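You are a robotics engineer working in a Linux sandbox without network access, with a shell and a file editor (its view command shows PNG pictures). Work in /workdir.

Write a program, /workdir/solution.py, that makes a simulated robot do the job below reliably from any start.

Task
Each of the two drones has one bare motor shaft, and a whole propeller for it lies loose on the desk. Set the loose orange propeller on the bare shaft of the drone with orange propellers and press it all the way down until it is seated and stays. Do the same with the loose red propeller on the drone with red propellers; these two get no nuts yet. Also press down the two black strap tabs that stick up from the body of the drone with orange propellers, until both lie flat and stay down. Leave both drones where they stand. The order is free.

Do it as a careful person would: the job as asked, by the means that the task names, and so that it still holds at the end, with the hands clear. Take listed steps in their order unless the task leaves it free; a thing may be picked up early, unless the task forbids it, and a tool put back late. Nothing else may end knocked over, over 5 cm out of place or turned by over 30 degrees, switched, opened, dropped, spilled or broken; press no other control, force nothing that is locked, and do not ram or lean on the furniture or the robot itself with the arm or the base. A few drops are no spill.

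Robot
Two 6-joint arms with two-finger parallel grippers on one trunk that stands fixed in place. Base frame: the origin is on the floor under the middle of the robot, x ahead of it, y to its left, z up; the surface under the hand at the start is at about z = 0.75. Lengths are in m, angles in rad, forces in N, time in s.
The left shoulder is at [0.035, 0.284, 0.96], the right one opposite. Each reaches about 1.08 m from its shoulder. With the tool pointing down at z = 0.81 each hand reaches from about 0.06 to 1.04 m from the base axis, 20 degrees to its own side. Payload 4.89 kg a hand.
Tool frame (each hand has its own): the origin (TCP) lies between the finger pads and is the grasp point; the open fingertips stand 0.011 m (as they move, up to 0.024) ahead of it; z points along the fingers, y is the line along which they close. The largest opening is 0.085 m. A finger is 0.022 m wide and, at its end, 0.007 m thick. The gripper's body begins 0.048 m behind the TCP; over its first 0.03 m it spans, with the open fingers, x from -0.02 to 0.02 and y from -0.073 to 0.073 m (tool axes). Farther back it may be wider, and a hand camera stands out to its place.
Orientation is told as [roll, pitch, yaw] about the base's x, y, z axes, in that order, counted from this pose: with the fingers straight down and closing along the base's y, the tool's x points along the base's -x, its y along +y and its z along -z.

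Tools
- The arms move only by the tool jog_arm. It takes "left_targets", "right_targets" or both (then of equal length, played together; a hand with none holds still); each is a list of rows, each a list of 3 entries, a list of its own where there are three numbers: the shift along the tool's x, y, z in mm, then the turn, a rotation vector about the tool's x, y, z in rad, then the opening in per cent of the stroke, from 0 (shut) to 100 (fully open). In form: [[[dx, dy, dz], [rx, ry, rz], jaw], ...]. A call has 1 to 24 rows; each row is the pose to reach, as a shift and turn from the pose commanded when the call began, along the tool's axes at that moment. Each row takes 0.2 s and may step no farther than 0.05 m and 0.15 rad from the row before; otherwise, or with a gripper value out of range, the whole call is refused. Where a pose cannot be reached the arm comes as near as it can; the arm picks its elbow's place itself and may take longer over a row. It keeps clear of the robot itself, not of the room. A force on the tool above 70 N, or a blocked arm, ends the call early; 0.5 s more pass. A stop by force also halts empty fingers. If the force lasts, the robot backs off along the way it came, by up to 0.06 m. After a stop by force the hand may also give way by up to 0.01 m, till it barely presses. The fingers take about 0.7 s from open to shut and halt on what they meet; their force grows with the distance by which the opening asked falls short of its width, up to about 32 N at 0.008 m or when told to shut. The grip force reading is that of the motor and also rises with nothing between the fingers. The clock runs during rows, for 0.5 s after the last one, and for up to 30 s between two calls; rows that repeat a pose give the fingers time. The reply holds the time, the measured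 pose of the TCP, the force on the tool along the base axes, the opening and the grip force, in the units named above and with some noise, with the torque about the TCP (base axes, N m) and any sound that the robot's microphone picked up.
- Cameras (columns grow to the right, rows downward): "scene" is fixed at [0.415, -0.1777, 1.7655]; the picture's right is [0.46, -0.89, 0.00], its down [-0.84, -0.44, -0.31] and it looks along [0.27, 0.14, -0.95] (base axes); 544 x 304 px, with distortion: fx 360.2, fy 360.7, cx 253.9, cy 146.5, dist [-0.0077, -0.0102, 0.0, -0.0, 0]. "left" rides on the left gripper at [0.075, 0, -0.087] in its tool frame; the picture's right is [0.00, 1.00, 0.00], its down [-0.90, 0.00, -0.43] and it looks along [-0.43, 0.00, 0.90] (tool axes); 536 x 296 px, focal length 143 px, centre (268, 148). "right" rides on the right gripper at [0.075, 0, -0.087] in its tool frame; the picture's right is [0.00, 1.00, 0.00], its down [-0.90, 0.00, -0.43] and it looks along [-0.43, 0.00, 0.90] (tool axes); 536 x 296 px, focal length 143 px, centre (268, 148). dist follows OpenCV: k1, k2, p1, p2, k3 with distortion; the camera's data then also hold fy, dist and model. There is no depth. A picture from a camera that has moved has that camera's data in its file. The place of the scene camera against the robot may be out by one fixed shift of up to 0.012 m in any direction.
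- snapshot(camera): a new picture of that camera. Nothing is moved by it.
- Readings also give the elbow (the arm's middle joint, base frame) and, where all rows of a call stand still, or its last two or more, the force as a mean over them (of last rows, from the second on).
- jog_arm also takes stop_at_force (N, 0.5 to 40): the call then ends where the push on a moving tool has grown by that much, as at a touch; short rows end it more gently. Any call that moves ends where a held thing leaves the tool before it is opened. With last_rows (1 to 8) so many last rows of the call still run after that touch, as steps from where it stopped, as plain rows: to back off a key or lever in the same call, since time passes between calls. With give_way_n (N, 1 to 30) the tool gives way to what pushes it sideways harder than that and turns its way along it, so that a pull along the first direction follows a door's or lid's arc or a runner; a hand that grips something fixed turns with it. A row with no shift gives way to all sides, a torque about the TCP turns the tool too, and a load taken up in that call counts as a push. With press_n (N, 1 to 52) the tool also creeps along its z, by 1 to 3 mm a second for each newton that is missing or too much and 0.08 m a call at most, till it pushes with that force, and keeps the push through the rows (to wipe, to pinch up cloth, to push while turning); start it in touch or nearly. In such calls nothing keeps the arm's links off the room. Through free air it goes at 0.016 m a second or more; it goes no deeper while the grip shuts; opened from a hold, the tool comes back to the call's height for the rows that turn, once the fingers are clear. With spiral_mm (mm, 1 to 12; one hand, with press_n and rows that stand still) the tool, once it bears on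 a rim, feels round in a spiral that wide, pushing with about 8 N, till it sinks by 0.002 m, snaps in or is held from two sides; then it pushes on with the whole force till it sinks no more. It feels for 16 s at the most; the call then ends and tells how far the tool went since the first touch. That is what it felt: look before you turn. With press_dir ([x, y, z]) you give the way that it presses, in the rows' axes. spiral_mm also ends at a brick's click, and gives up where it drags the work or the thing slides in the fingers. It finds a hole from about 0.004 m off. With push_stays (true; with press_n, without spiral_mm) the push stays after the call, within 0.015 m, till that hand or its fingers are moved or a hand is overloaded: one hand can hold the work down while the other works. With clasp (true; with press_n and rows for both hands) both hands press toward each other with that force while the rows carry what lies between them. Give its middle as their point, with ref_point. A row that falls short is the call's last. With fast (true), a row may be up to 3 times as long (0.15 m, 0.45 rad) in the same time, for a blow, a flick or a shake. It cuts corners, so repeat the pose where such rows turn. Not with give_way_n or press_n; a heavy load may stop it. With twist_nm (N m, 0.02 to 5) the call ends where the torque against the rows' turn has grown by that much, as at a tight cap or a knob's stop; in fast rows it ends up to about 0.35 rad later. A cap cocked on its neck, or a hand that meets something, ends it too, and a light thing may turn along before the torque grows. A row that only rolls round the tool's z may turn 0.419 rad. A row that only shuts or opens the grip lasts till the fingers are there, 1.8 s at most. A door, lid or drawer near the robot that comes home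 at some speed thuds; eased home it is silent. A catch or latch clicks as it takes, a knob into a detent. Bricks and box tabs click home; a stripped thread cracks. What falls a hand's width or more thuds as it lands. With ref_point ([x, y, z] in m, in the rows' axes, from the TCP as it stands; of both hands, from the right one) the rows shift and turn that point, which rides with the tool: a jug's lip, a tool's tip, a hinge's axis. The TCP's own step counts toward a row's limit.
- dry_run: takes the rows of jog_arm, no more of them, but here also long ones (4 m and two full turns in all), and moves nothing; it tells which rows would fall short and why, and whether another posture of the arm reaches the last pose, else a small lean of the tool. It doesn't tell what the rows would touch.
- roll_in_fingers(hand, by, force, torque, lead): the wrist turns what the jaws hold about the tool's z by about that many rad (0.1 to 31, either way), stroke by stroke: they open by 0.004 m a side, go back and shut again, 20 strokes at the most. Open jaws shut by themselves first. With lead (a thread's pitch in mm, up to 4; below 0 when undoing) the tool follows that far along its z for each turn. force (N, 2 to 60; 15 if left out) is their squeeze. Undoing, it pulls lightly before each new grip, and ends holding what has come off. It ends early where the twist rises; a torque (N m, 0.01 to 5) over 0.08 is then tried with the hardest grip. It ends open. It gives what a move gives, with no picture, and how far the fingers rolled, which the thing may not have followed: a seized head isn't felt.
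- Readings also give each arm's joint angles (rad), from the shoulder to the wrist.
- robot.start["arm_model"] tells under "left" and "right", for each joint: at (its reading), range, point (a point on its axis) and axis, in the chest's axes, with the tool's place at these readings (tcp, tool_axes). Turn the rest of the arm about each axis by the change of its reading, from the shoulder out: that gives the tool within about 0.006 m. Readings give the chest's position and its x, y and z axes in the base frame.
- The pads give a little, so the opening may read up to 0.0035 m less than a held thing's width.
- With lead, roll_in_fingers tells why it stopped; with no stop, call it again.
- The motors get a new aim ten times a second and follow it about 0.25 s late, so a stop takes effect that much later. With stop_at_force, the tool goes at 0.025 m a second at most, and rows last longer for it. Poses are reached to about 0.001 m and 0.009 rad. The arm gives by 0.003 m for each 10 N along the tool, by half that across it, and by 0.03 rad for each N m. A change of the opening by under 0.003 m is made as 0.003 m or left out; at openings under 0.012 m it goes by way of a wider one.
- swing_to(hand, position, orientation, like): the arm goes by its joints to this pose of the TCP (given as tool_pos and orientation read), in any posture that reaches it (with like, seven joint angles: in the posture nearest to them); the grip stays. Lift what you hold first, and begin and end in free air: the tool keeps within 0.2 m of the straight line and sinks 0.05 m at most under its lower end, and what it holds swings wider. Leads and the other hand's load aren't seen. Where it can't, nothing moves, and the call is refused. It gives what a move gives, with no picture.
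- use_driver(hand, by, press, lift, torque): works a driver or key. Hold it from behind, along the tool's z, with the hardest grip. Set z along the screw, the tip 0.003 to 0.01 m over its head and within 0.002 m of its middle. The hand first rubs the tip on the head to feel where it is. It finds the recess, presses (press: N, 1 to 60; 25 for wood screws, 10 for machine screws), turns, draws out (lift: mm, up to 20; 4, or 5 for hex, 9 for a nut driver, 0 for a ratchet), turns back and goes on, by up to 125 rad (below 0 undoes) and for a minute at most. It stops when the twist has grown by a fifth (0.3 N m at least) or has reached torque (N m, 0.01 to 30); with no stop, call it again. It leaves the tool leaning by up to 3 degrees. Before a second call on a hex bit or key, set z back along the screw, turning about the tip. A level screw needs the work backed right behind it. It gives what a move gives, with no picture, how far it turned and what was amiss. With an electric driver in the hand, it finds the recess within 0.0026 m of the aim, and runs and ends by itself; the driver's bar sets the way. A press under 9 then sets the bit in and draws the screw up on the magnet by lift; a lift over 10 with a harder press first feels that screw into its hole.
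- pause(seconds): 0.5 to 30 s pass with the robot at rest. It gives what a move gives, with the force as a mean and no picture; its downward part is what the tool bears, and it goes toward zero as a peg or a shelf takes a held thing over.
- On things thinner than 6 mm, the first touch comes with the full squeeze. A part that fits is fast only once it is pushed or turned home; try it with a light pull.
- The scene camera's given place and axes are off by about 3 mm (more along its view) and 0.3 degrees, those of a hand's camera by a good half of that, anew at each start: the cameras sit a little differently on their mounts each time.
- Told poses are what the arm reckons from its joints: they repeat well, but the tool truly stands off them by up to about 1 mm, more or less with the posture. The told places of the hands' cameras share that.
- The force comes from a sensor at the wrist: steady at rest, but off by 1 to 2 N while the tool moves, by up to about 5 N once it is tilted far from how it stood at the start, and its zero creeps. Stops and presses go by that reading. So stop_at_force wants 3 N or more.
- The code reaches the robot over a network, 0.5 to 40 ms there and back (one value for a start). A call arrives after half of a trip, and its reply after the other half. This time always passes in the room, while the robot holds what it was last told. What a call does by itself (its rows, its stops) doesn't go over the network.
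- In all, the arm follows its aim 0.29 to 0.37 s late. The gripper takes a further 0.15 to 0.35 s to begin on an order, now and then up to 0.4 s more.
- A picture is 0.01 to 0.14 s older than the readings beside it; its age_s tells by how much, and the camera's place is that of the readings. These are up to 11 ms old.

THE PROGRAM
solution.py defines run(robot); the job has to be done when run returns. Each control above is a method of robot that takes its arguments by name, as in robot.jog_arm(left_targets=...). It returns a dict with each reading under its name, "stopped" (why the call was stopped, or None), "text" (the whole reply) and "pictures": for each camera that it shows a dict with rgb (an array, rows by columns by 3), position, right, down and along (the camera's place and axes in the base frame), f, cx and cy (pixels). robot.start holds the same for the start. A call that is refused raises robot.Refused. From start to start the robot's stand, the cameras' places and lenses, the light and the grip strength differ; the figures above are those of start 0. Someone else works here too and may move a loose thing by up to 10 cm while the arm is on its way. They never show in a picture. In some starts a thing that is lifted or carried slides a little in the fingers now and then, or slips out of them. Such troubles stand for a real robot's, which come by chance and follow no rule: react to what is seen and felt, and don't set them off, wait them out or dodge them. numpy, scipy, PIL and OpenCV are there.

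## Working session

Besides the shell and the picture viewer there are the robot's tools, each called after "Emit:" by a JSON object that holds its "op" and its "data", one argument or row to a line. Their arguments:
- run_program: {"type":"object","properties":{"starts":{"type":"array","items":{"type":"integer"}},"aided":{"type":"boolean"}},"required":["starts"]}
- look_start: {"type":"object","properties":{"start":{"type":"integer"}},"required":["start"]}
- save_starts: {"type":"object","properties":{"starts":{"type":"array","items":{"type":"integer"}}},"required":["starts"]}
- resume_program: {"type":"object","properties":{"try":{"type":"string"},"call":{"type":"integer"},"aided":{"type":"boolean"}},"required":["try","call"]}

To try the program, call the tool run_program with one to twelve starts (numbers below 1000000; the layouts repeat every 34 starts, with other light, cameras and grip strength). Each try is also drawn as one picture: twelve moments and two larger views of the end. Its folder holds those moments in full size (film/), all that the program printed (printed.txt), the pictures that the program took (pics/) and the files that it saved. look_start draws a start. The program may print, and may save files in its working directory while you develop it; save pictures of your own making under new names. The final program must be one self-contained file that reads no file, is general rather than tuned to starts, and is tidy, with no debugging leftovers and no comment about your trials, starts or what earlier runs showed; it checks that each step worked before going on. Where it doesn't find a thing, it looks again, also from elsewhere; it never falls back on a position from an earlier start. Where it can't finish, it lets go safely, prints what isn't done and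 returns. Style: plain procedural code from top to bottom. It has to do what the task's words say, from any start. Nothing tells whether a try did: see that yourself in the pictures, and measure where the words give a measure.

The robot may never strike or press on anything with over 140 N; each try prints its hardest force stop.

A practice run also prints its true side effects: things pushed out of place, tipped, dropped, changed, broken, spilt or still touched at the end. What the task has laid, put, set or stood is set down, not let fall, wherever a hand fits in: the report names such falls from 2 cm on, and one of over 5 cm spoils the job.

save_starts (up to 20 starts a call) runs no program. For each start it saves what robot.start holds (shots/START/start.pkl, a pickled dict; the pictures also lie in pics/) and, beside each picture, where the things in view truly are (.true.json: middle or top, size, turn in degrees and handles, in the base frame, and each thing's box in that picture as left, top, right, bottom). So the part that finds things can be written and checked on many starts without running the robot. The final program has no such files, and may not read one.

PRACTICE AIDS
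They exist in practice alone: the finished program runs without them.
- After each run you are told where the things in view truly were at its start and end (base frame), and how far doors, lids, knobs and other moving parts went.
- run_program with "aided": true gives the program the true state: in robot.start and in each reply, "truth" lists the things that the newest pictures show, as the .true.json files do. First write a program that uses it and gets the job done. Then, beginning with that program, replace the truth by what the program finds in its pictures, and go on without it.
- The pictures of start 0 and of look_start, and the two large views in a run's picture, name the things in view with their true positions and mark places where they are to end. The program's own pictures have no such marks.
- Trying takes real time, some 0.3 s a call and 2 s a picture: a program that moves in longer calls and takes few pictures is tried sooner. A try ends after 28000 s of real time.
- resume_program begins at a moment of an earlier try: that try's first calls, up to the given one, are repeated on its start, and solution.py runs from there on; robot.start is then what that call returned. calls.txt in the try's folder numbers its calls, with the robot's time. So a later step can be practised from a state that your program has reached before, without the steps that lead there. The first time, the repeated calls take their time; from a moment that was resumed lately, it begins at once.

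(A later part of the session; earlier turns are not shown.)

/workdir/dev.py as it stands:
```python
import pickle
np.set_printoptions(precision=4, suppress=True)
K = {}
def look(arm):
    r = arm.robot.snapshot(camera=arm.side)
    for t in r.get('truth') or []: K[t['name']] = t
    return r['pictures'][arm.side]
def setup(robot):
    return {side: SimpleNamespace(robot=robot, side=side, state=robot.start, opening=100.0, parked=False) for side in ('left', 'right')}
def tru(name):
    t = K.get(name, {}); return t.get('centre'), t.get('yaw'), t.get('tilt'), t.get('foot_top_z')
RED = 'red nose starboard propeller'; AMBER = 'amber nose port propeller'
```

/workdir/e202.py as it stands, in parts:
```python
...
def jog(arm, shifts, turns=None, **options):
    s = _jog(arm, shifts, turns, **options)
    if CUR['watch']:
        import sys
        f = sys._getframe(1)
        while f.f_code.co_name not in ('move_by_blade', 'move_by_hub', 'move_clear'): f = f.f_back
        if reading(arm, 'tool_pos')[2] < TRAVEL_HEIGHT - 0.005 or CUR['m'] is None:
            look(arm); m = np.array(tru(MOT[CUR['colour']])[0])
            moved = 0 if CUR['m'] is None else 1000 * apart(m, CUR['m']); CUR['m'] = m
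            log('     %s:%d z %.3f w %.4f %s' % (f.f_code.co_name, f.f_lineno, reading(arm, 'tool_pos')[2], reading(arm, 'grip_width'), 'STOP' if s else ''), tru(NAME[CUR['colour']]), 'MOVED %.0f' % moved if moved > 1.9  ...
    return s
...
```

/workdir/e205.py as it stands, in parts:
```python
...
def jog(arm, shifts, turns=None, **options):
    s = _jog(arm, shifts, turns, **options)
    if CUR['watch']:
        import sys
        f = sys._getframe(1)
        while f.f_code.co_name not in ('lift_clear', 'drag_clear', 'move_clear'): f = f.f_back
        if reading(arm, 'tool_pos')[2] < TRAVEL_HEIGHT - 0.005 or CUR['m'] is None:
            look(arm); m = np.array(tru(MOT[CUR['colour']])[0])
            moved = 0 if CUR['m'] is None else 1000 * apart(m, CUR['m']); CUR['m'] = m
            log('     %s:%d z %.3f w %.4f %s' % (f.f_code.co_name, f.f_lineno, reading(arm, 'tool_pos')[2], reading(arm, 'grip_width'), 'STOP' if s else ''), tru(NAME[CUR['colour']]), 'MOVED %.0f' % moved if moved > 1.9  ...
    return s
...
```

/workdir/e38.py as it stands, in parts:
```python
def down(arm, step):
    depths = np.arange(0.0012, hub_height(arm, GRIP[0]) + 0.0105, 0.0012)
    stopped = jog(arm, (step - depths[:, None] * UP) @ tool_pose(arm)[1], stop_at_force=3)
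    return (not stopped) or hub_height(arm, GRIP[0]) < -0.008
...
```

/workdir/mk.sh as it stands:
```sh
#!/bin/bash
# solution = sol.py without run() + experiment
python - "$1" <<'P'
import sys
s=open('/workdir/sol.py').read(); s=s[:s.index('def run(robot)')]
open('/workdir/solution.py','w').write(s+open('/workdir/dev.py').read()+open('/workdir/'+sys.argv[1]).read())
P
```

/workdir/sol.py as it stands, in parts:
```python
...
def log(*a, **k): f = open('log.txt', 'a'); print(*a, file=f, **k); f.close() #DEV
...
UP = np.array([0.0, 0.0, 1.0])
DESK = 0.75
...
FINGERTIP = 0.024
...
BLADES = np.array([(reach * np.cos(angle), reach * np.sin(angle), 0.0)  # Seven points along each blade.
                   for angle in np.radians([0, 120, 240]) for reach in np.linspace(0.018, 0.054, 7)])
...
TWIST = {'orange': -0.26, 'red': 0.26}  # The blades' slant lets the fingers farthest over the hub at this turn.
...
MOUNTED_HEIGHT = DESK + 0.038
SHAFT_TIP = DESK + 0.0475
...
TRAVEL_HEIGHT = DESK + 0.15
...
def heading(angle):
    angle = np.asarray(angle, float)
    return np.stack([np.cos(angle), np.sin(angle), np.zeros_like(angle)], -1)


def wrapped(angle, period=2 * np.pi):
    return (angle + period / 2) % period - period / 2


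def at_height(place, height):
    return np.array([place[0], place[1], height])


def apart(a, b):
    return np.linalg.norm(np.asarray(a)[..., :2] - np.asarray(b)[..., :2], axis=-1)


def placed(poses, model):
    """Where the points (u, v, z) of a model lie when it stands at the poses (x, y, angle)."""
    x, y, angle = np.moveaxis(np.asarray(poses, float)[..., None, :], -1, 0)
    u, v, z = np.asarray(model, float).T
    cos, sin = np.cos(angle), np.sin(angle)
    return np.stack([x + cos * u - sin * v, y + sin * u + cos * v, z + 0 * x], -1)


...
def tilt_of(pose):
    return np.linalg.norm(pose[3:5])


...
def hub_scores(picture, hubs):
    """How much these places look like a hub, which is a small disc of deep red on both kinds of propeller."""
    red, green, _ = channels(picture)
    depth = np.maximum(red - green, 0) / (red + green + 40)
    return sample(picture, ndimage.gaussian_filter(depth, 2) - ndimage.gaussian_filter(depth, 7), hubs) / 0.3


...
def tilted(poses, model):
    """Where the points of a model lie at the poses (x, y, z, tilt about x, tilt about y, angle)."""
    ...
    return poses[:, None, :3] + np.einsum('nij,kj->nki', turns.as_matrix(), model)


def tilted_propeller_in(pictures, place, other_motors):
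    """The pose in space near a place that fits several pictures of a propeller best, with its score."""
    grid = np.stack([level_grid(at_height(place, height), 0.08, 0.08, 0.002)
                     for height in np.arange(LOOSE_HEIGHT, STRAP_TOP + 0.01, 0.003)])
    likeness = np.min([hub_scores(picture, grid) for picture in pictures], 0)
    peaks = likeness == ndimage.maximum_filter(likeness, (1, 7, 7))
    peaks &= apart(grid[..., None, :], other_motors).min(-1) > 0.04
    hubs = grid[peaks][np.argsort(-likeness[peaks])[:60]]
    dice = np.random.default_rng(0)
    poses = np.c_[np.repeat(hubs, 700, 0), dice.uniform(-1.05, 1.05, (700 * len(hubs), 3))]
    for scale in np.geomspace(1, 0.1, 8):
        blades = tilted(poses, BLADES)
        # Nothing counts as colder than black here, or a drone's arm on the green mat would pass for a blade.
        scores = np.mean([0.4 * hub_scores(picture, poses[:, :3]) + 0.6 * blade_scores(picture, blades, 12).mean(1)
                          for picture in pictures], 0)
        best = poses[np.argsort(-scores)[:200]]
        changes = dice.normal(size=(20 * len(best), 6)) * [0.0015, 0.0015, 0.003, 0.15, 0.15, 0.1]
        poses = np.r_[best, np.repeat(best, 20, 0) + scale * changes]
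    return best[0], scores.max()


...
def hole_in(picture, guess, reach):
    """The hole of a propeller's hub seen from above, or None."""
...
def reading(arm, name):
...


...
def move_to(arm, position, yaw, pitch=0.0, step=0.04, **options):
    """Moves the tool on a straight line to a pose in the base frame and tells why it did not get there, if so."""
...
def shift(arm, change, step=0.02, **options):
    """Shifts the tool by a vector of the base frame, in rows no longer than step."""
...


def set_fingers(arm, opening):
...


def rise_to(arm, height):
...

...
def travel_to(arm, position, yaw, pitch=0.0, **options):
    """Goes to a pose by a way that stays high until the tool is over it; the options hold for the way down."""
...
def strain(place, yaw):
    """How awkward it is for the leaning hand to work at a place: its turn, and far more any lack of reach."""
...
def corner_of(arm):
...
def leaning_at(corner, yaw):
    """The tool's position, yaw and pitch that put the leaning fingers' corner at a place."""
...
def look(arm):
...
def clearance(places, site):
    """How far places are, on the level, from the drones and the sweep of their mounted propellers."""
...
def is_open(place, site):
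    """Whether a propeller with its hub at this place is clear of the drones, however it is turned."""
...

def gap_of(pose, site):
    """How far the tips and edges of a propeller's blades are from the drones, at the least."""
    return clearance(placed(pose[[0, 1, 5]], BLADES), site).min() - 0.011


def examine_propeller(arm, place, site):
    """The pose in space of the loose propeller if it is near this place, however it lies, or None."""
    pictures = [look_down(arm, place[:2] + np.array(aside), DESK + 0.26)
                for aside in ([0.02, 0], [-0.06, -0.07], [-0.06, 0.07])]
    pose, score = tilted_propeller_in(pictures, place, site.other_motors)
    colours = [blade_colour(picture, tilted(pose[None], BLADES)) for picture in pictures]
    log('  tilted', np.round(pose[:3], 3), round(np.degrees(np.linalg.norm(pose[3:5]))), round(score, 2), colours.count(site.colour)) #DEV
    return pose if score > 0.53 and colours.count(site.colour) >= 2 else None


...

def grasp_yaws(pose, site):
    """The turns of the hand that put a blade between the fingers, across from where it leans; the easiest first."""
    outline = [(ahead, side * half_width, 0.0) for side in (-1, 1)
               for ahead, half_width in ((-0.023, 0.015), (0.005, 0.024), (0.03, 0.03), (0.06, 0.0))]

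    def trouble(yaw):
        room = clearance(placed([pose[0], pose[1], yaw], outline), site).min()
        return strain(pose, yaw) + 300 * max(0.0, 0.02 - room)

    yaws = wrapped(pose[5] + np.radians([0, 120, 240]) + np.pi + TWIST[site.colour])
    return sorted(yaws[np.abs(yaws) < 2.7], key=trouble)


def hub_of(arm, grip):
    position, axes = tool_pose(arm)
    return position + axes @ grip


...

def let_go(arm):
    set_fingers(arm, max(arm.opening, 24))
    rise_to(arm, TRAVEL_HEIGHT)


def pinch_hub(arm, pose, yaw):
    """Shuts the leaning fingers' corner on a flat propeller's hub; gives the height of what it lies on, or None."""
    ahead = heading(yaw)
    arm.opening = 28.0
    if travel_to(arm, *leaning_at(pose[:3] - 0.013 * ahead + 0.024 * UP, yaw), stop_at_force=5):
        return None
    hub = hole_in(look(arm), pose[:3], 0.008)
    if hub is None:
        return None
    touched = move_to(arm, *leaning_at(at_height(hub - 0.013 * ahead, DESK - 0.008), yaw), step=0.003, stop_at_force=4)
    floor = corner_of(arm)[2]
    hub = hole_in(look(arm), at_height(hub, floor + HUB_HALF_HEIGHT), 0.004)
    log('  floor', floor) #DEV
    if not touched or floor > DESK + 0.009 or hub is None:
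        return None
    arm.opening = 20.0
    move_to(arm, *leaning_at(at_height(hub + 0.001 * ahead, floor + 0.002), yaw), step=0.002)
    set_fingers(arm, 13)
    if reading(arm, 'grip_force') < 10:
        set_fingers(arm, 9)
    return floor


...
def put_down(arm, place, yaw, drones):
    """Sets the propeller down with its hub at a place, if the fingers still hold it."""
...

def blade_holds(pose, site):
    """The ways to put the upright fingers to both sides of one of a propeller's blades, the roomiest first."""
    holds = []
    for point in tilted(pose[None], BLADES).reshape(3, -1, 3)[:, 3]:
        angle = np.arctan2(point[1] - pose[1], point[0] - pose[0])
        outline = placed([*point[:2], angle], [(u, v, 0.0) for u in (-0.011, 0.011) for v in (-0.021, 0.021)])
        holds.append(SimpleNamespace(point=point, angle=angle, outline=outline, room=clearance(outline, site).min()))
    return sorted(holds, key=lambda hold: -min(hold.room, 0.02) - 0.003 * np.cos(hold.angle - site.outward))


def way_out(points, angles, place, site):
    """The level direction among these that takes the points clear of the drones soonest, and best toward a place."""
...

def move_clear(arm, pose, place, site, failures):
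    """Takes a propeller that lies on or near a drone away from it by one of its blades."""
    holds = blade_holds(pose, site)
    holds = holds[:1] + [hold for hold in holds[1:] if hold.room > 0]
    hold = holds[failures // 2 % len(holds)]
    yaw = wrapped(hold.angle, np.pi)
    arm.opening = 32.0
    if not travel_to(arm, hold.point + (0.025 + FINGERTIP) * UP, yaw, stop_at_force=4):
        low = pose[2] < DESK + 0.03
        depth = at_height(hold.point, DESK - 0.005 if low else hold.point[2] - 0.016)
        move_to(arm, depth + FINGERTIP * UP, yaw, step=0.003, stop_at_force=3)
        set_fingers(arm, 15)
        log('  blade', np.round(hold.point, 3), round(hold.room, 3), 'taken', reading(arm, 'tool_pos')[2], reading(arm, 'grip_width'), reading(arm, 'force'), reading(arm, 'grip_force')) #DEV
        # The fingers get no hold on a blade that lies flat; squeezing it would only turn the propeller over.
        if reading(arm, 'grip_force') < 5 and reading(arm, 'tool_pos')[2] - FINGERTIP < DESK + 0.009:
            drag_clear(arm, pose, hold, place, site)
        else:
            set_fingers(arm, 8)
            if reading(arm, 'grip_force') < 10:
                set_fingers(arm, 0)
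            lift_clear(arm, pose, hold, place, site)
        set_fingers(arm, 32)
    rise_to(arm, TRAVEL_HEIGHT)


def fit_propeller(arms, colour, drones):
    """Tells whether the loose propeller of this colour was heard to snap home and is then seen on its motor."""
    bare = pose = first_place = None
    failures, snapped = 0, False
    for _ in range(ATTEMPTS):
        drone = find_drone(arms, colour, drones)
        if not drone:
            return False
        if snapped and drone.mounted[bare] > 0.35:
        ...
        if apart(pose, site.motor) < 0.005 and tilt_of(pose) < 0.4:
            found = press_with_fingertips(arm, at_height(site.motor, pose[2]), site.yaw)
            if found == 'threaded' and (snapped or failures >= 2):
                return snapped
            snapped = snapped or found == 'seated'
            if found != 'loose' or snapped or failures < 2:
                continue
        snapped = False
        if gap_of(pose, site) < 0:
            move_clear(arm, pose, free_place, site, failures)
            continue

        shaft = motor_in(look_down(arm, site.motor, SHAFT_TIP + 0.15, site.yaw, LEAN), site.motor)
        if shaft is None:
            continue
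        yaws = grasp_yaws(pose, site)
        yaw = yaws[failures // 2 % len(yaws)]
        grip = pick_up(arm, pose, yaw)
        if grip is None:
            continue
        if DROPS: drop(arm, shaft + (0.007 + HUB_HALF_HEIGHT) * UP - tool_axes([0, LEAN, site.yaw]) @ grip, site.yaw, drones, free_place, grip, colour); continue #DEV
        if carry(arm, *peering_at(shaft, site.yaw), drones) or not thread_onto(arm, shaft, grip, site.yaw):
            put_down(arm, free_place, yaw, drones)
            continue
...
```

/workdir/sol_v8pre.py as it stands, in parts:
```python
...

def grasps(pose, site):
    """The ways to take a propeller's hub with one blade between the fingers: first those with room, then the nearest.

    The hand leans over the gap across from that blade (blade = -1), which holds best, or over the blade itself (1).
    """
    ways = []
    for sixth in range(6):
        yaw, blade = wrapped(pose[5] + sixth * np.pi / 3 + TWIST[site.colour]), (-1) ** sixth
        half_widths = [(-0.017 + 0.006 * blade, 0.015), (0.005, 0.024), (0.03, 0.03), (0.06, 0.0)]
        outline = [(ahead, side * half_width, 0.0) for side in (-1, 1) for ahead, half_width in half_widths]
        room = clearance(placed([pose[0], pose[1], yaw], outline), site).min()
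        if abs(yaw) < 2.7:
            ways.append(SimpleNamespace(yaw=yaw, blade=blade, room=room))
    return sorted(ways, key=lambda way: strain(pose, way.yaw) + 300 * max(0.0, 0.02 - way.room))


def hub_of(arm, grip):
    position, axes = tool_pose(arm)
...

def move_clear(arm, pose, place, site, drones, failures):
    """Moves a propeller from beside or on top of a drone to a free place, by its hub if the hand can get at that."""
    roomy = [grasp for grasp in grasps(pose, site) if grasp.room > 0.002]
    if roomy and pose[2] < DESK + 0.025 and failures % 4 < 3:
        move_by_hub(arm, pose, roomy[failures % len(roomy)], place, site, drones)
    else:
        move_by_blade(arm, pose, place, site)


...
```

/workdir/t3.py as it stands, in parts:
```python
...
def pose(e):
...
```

```bash
cd /workdir && cp sol.py sol_drag.py && python - <<'E'
s=open('sol.py').read()
old=open('sol_v8pre.py').read()
def cut(s,a,b): i=s.index(a); return i,s.index(b,i)
def rep(s,a,b,new): i,j=cut(s,a,b); return s[:i]+new+s[j:]

s=rep(s,'def gap_of','def examine_propeller','')
s=s.replace("likeness = np.min([hub_scores(picture, grid) for picture in pictures], 0)",
 "likeness = np.median([hub_scores(picture, grid) for picture in pictures], 0)  # A glint may hide it in one.")
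s=s.replace("""    return pose if score > 0.53 and colours.count(site.colour) >= 2 else None
""","""    # Steep poses fit the drones' own parts more easily, so they have to fit better.
    return pose if score > (0.42 if tilt_of(pose) < 0.7 else 0.53) and colours.count(site.colour) >= 2 else None
""")
s=rep(s,'def grasp_yaws','def hub_of','''def grasps(pose, site):
    """The ways to take a propeller's hub with one blade between the fingers: first those with room, then the nearest.

    The hand leans over the gap across from that blade (blade = -1), which holds best, or over the blade itself (1).
    """
    outline = [(ahead, side * half_width, 0.0) for side in (-1, 1)
               for ahead, half_width in ((-0.012, 0.015), (0.005, 0.024), (0.03, 0.03), (0.06, 0.0))]
    ways = []
    for sixth in range(6):
        yaw = wrapped(pose[5] + sixth * np.pi / 3 + TWIST[site.colour])
        room = clearance(placed([pose[0], pose[1], yaw], outline), site).min()
        if abs(yaw) < 2.7:
            ways.append(SimpleNamespace(yaw=yaw, blade=(-1) ** sixth, room=room))
    return sorted(ways, key=lambda way: strain(pose, way.yaw) + 300 * max(0.0, 0.02 - way.room))


''')
s=s.replace('''def let_go(arm):''','''def squeeze(arm, *openings):
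    """Narrows the fingers through these openings until they grip something."""
    for opening in openings:
        set_fingers(arm, opening)
        if reading(arm, 'grip_force') >= 10:
            break


def let_go(arm):''')
s=s.replace('''    set_fingers(arm, 13)
    if reading(arm, 'grip_force') < 10:
        set_fingers(arm, 9)
    return floor''','''    squeeze(arm, 13, 9)
    return floor''')
s=rep(s,'def blade_holds','def fit_propeller','''def way_out(pose, place, site):
    """The level direction that takes a propeller's blades clear of the drones soonest, and best toward a place."""
    ways = heading(np.radians(np.arange(0, 360, 10)))
    paths = tilted(pose[None], BLADES) + np.linspace(0.005, 0.05, 10)[:, None, None, None] * ways[:, None]
    # A blade slides over a drone's arm, but not past its motor.
    crowding = np.maximum(0.015 - clearance(paths, site), 0) + 3 * np.maximum(0.025 - apart(paths, site.motor), 0)
    return ways[np.argmin((crowding ** 2).sum((0, 2)) + 0.02 * apart(paths[-1].mean(1), place))]


def move_by_hub(arm, pose, grasp, place, site, drones):
    """Draws a propeller that lies low against a drone away from it and sets it down at a place."""
    beside_blades = 0.0015 * grasp.blade * heading(grasp.yaw)
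    arm.opening = 24.0
    if not travel_to(arm, *leaning_at(pose[:3] + 0.024 * UP, grasp.yaw), stop_at_force=4):
        hole = hole_in(look(arm), pose[:3], 0.008)
        hub = pose[:3] if hole is None else hole
        move_to(arm, *leaning_at(at_height(hub + beside_blades, DESK - 0.005), grasp.yaw), step=0.003, stop_at_force=3)
        floor = corner_of(arm)[2] #DEV
        shift(arm, 0.0015 * UP)
        squeeze(arm, 13, 9)
        log('  by hub', round(grasp.yaw, 2), grasp.blade, round(grasp.room, 3), hole is not None, 'floor %.4f' % floor, reading(arm, 'grip_width'), reading(arm, 'grip_force'), reading(arm, 'force')) #DEV
        draw = 0.04 * way_out(pose, place, site) + 0.012 * UP
        if reading(arm, 'grip_width') > 0.01 and not shift(arm, draw, 0.005, stop_at_force=3):
            put_down(arm, place, grasp.yaw, drones)
            return
    log('  by hub failed', round(grasp.yaw, 2), grasp.blade, round(grasp.room, 3), corner_of(arm)[2], (arm.state['stopped'] or '')[:50]) #DEV
    let_go(arm)


def move_by_blade(arm, pose, place, site):
    """Pinches the freest blade of a propeller that is caught on a drone and sets the propeller down at a place."""
    blades = tilted(pose[None], BLADES).reshape(3, -1, 3)[:, -2]
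    ways = (blades - pose[:3]) * [1, 1, 0]
    ways /= np.linalg.norm(ways, axis=1, keepdims=True)
    room = np.minimum(clearance(blades, site), 0.03)
    best = np.argmax(room + 0.012 * ways @ heading(site.outward) - 0.3 * blades[:, 2])
    blade, yaw = blades[best], wrapped(np.arctan2(ways[best, 1], ways[best, 0]), np.pi)
    arm.opening = 32.0
    if not travel_to(arm, blade + (0.025 + FINGERTIP) * UP, yaw, stop_at_force=4):
        move_to(arm, blade + (FINGERTIP - 0.016) * UP, yaw, step=0.003, stop_at_force=3)
        squeeze(arm, 8, 0)
        log('  blade', np.round(blade, 3), 'taken', reading(arm, 'tool_pos')[2], reading(arm, 'grip_width'), reading(arm, 'force'), reading(arm, 'grip_force')) #DEV
        start = reading(arm, 'tool_pos')
        # A propeller that is not on top of the motor is first drawn out from under the others' blades.
        drawn = start + 0.012 * UP + (0.02 if pose[2] < MOUNTED_HEIGHT - 0.003 else 0.0) * way_out(pose, place, site)
        # A blade that is not held by its edges rolls in the fingers, and then another one hangs down.
        rise = SHAFT_TIP + 0.01 - DESK + (0.0 if reading(arm, 'grip_width') > 0.012 else 0.055)
        above = start + (place[:3] - pose[:3]) * [1, 1, 0] + rise * UP
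        for position in (drawn, at_height(drawn, above[2]), above, at_height(above, DESK + FINGERTIP)):
            if move_to(arm, position, yaw, step=0.005, stop_at_force=3):
                break
        set_fingers(arm, 32)
    rise_to(arm, TRAVEL_HEIGHT)


def move_clear(arm, pose, place, site, drones, failures):
    """Moves a propeller from beside or on top of a drone to a free place, by its hub if the hand can get at that."""
    roomy = [grasp for grasp in grasps(pose, site) if grasp.room > 0.002]
    if roomy and pose[2] < DESK + 0.025 and failures % 4 < 3:
        move_by_hub(arm, pose, roomy[failures % len(roomy)], place, site, drones)
    else:
        move_by_blade(arm, pose, place, site)


''')
s=s.replace('''        if gap_of(pose, site) < 0:
            move_clear(arm, pose, free_place, site, failures)''','''        if not is_open(pose, site):
            move_clear(arm, pose, free_place, site, drones, failures)''')
s=s.replace("yaws = grasp_yaws(pose, site)","yaws = [grasp.yaw for grasp in grasps(pose, site) if grasp.blade < 0]")
open('sol.py','w').write(s)
e=open('e205.py').read()
e=e.replace("('lift_clear', 'drag_clear', 'move_clear')","('move_by_blade', 'move_by_hub', 'move_clear')").replace("site, failures)","site, drones, failures)")
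open('e206.py','w').write(e)
E
grep -v '#DEV' sol.py | awk 'length>120'; ./mk.sh e206.py; python -c "import ast;ast.parse(open('/workdir/solution.py').read())"; python -m pyflakes sol.py 2>/dev/null
```

```text
(no output)
```

Emit:
{"op": "run_program", "data": {
  "starts": [1,2,52],
  "aided": true
}}

```text
start 1: the program ran to its end; ended at 1759 s after 1204 calls; force stops 0; side effects: none; picture: runs/069_start1/film.png
truly, at the start (base frame, m): amber drone nose port motor middle [0.695, -0.155, 0.776], turned to -0.0 degrees (shut 0.0, open 360.0); red drone nose starboard motor middle [0.715, 0.259, 0.776], turned to 0.0 degrees (shut 0.0, open 360.0); amber drone nose strap tab middle [0.789, -0.025, 0.808], turned to 70.0 degrees (shut 0.0, open 70.0); amber drone tail strap tab middle [0.814, -0.151, 0.817], turned to 70.0 degrees (shut 0.0, open 70.0); amber nose port propeller middle [0.7, -0.346, 0.757], turned -90.0 degrees; red nose port propeller middle [0.69, 0.069, 0.786], turned -89.0 degrees; red drone nose port motor middle [0.686, 0.081, 0.775], turned to 0.3 degrees (shut 0.0, open 360.0); red drone nose strap tab middle [0.777, 0.197, 0.796], turned to -0.0 degrees (shut 0.0, open 70.0); red drone nose battery strap middle [0.772, 0.172, 0.79], slid to -0.0 (shut -0.003, open 0.003); red-propeller drone middle [0.767, 0.159, 0.777], turned -99.0 degrees; amber nose starboard propeller middle [0.727, 0.038, 0.788], turned -90.0 degrees; amber drone nose starboard motor middle [0.723, 0.026, 0.776], turned to -0.1 degrees (shut 0.0, open 360.0); amber tail port propeller middle [0.818, -0.171, 0.788], turned -90.0 degrees; amber drone nose battery strap middle [0.781, -0.08, 0.797], slid to -0.0 (shut -0.003, open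 0.003); red drone tail strap tab middle [0.807, 0.115, 0.797], turned to -0.0 degrees (shut 0.0, open 70.0); red drone tail battery strap middle [0.812, 0.14, 0.792], slid to -0.0 (shut -0.003, open 0.003)
truly, at the end (base frame, m): amber drone nose port motor middle [0.704, -0.137, 0.776], turned to -47.1 degrees (shut 0.0, open 360.0); red drone nose starboard motor middle [0.726, 0.264, 0.773], turned to 9.0 degrees (shut 0.0, open 360.0); amber drone nose strap tab middle [0.802, -0.009, 0.808], turned to 70.0 degrees (shut 0.0, open 70.0); amber drone tail strap tab middle [0.824, -0.136, 0.817], turned to 70.0 degrees (shut 0.0, open 70.0); drone video goggles middle [0.743, -0.542, 0.801], turned -20.0 degrees; red nose starboard propeller middle [0.725, 0.253, 0.783], turned -54.0 degrees; tied strap bundle middle [0.833, 0.299, 0.77], turned -86.0 degrees; red drone nose strap tab middle [0.783, 0.2, 0.796], turned to -0.0 degrees (shut 0.0, open 70.0); padded pouch middle [0.872, -0.327, 0.77]; red drone nose battery strap middle [0.778, 0.175, 0.791], slid to -0.0001 (shut -0.003, open 0.003); yellow battery plug middle [0.899, 0.474, 0.754], turned -180.0 degrees; red tail starboard propeller middle [0.854, 0.249, 0.787], turned -93.0 degrees; yellow battery black lead middle [0.893, 0.548, 0.758]; red-propeller drone middle [0.772, 0.162, 0.778], turned -102.0 degrees; yellow battery red lead middle [0.901, 0.549, 0.762]; red drone tail starboard motor middle [0.857, 0.236, 0.777], turned to -0.5 degrees (shut 0.0, open 360.0)
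truly, parts that move: amber drone nose port motor turns from 0 (shut) to 360 (open) degrees: -0 at the start, -47.9 to 0.9 on the way, -47.1 at the end; red drone nose starboard motor turns from 0 (shut) to 360 (open) degrees: 0 at the start, -0.9 to 9 on the way, 9 at the end; amber drone nose strap tab turns from 0 (shut) to 70 (open) degrees: 70 at the start, 70 to 70 on the way, 70 at the end; amber drone tail strap tab turns from 0 (shut) to 70 (open) degrees: 70 at the start, 70 to 70 on the way, 70 at the end; red drone nose port motor turns from 0 (shut) to 360 (open) degrees: 0.3 at the start, 0.3 to 15 on the way, 4.5 at the end; red drone nose strap tab turns from 0 (shut) to 70 (open) degrees: -0 at the start, -0 to -0 on the way, -0 at the end; red drone nose battery strap slides from -3 (shut) to 3 (open) mm: -0 at the start, -0.1 to -0 on the way, -0.1 at the end; amber drone nose starboard motor turns from 0 (shut) to 360 (open) degrees: -0.1 at the start, -15.2 to 5.9 on the way, -13.7 at the end
orange False 2
red True 0

start 2: the program ran to its end; ended at 2436 s after 1695 calls; force stops 1, the hardest at 70 N; side effects: wound strap tipped; red drone prop1 tipped; red drone prop1 on the floor; red drone was pushed out of place; wound strap was pushed out of place; picture: runs/069_start2/film.png
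truly, at the start (base frame, m): amber drone nose port motor middle [0.745, -0.205, 0.776], turned to -0.0 degrees (shut 0.0, open 360.0); red drone nose starboard motor middle [0.765, 0.209, 0.776], turned to 0.0 degrees (shut 0.0, open 360.0); amber drone nose strap tab middle [0.839, -0.075, 0.808], turned to 70.0 degrees (shut 0.0, open 70.0); amber drone tail strap tab middle [0.864, -0.201, 0.817], turned to 70.0 degrees (shut 0.0, open 70.0); amber nose port propeller middle [0.75, -0.396, 0.757], turned -90.0 degrees; red drone nose strap tab middle [0.827, 0.147, 0.796], turned to -0.0 degrees (shut 0.0, open 70.0); red drone nose battery strap middle [0.822, 0.122, 0.79], slid to -0.0 (shut -0.003, open 0.003); red nose port propeller middle [0.74, 0.019, 0.786], turned -89.0 degrees; amber drone nose battery strap middle [0.831, -0.13, 0.797], slid to -0.0 (shut -0.003, open 0.003); red drone nose port motor middle [0.736, 0.031, 0.775], turned to 0.3 degrees (shut 0.0, open 360.0); red-propeller drone middle [0.817, 0.109, 0.777], turned -99.0 degrees; amber-propeller drone middle [0.825, -0.126, 0.777], turned -99.0 degrees; red drone tail battery strap middle [0.861, 0.09, 0.792], slid to -0.0 (shut -0.003, open 0.003); amber tail port propeller middle [0.868, -0.221, 0.788], turned -90.0 degrees; red drone tail strap tab middle [0.857, 0.065, 0.797], turned to -0.0 degrees (shut 0.0, open 70.0); red nose starboard propeller middle [0.763, 0.371, 0.754], turned -90.0 degrees
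truly, at the end (base frame, m): amber drone nose port motor middle [0.745, -0.203, 0.776], turned to -11.6 degrees (shut 0.0, open 360.0); red drone nose starboard motor middle [0.689, 0.182, 0.773], turned to -25.4 degrees (shut 0.0, open 360.0); amber drone nose strap tab middle [0.836, -0.069, 0.808], turned to 70.0 degrees (shut 0.0, open 70.0); amber drone tail strap tab middle [0.866, -0.194, 0.817], turned to 70.0 degrees (shut 0.0, open 70.0); drone video goggles middle [0.793, -0.592, 0.801], turned -20.0 degrees; amber nose port propeller middle [0.741, -0.218, 0.787], turned -106.0 degrees; red tail starboard propeller middle [0.801, 0.251, 0.783], turned -64.0 degrees; red drone tail starboard motor middle [0.809, 0.241, 0.773], turned to -9.5 degrees (shut 0.0, open 360.0); red drone nose strap tab middle [0.772, 0.167, 0.795], turned to -0.0 degrees (shut 0.0, open 70.0); tied strap bundle middle [0.875, 0.309, 0.767], turned 101.0 degrees; padded pouch middle [0.921, -0.377, 0.77]; red drone nose battery strap middle [0.783, 0.144, 0.79], slid to -0.0029 (shut -0.003, open 0.003); amber tail port propeller middle [0.869, -0.214, 0.788], turned -88.0 degrees
truly, parts that move: amber drone nose port motor turns from 0 (shut) to 360 (open) degrees: -0 at the start, -19.4 to 2.3 on the way, -11.6 at the end; red drone nose starboard motor turns from 0 (shut) to 360 (open) degrees: 0 at the start, -26.5 to 2.4 on the way, -25.4 at the end; amber drone nose strap tab turns from 0 (shut) to 70 (open) degrees: 70 at the start, 69.9 to 70 on the way, 70 at the end; amber drone tail strap tab turns from 0 (shut) to 70 (open) degrees: 70 at the start, 70 to 70 on the way, 70 at the end; red drone nose strap tab turns from 0 (shut) to 70 (open) degrees: -0 at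 the start, -0 to -0 on the way, -0 at the end; red drone nose battery strap slides from -3 (shut) to 3 (open) mm: -0 at the start, -2.9 to -0 on the way, -2.9 at the end; amber drone nose battery strap slides from -3 (shut) to 3 (open) mm: -0 at the start, -0 to 1.1 on the way, 1.1 at the end; red drone nose port motor turns from 0 (shut) to 360 (open) degrees: 0.3 at the start, -45.1 to 5.8 on the way, -43.7 at the end
orange False 0
red False 2

start 52: the program ran to its end; ended at 1398 s after 995 calls; force stops 0; side effects: none; picture: runs/069_start52/film.png
truly, at the start (base frame, m): amber drone nose port motor middle [0.745, -0.205, 0.776], turned to -0.0 degrees (shut 0.0, open 360.0); red drone nose starboard motor middle [0.765, 0.209, 0.776], turned to 0.0 degrees (shut 0.0, open 360.0); amber drone nose strap tab middle [0.839, -0.075, 0.808], turned to 70.0 degrees (shut 0.0, open 70.0); amber drone tail strap tab middle [0.864, -0.201, 0.817], turned to 70.0 degrees (shut 0.0, open 70.0); amber nose port propeller middle [0.75, -0.396, 0.757], turned -90.0 degrees; amber tail port propeller middle [0.868, -0.221, 0.788], turned -90.0 degrees; amber drone tail port motor middle [0.877, -0.228, 0.776], turned to -0.0 degrees (shut 0.0, open 360.0); amber drone nose battery strap middle [0.831, -0.13, 0.797], slid to -0.0 (shut -0.003, open 0.003); padded pouch middle [0.92, -0.377, 0.77]; amber drone tail battery strap middle [0.873, -0.146, 0.797], slid to -0.0 (shut -0.003, open 0.003); red nose port propeller middle [0.74, 0.019, 0.786], turned -89.0 degrees; amber-propeller drone middle [0.825, -0.126, 0.777], turned -99.0 degrees; drone video goggles middle [0.793, -0.592, 0.801], turned -20.0 degrees; red drone nose port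 motor middle [0.736, 0.031, 0.775], turned to 0.3 degrees (shut 0.0, open 360.0); amber drone power socket middle [0.921, -0.149, 0.805], turned to 32.0 degrees (shut -15.0, open 45.0); amber drone power wires middle [0.91, -0.141, 0.787], turned to -0.0 degrees (shut -10.0, open 10.0)
truly, at the end (base frame, m): amber drone nose port motor middle [0.772, -0.201, 0.774], turned to 15.0 degrees (shut 0.0, open 360.0); red drone nose starboard motor middle [0.766, 0.208, 0.776], turned to 3.2 degrees (shut 0.0, open 360.0); amber drone nose strap tab middle [0.854, -0.062, 0.81], turned to 70.0 degrees (shut 0.0, open 70.0); amber drone tail strap tab middle [0.891, -0.186, 0.816], turned to 70.0 degrees (shut 0.0, open 70.0); drone video goggles middle [0.793, -0.592, 0.801], turned -20.0 degrees; red nose starboard propeller middle [0.766, 0.197, 0.786], turned -53.0 degrees; amber nose port propeller middle [0.769, -0.216, 0.786], turned -100.0 degrees; padded pouch middle [0.92, -0.377, 0.77]; tied strap bundle middle [0.879, 0.249, 0.77], turned -88.0 degrees
truly, parts that move: amber drone nose port motor turns from 0 (shut) to 360 (open) degrees: -0 at the start, -0 to 17.2 on the way, 15 at the end; red drone nose starboard motor turns from 0 (shut) to 360 (open) degrees: 0 at the start, -1.1 to 3.2 on the way, 3.2 at the end; amber drone nose strap tab turns from 0 (shut) to 70 (open) degrees: 70 at the start, 70 to 70 on the way, 70 at the end; amber drone tail strap tab turns from 0 (shut) to 70 (open) degrees: 70 at the start, 70 to 70 on the way, 70 at the end; amber drone tail port motor turns from 0 (shut) to 360 (open) degrees: -0 at the start, -0 to -0 on the way, -0 at the end; amber drone nose battery strap slides from -3 (shut) to 3 (open) mm: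 -0 at the start, -0 to -0 on the way, -0 at the end; amber drone tail battery strap slides from -3 (shut) to 3 (open) mm: -0 at the start, -0 to -0 on the way, -0 at the end; red drone nose port motor turns from 0 (shut) to 360 (open) degrees: 0.3 at the start, 0.3 to 22.4 on the way, 22.4 at the end
orange True 0
red True 0
```

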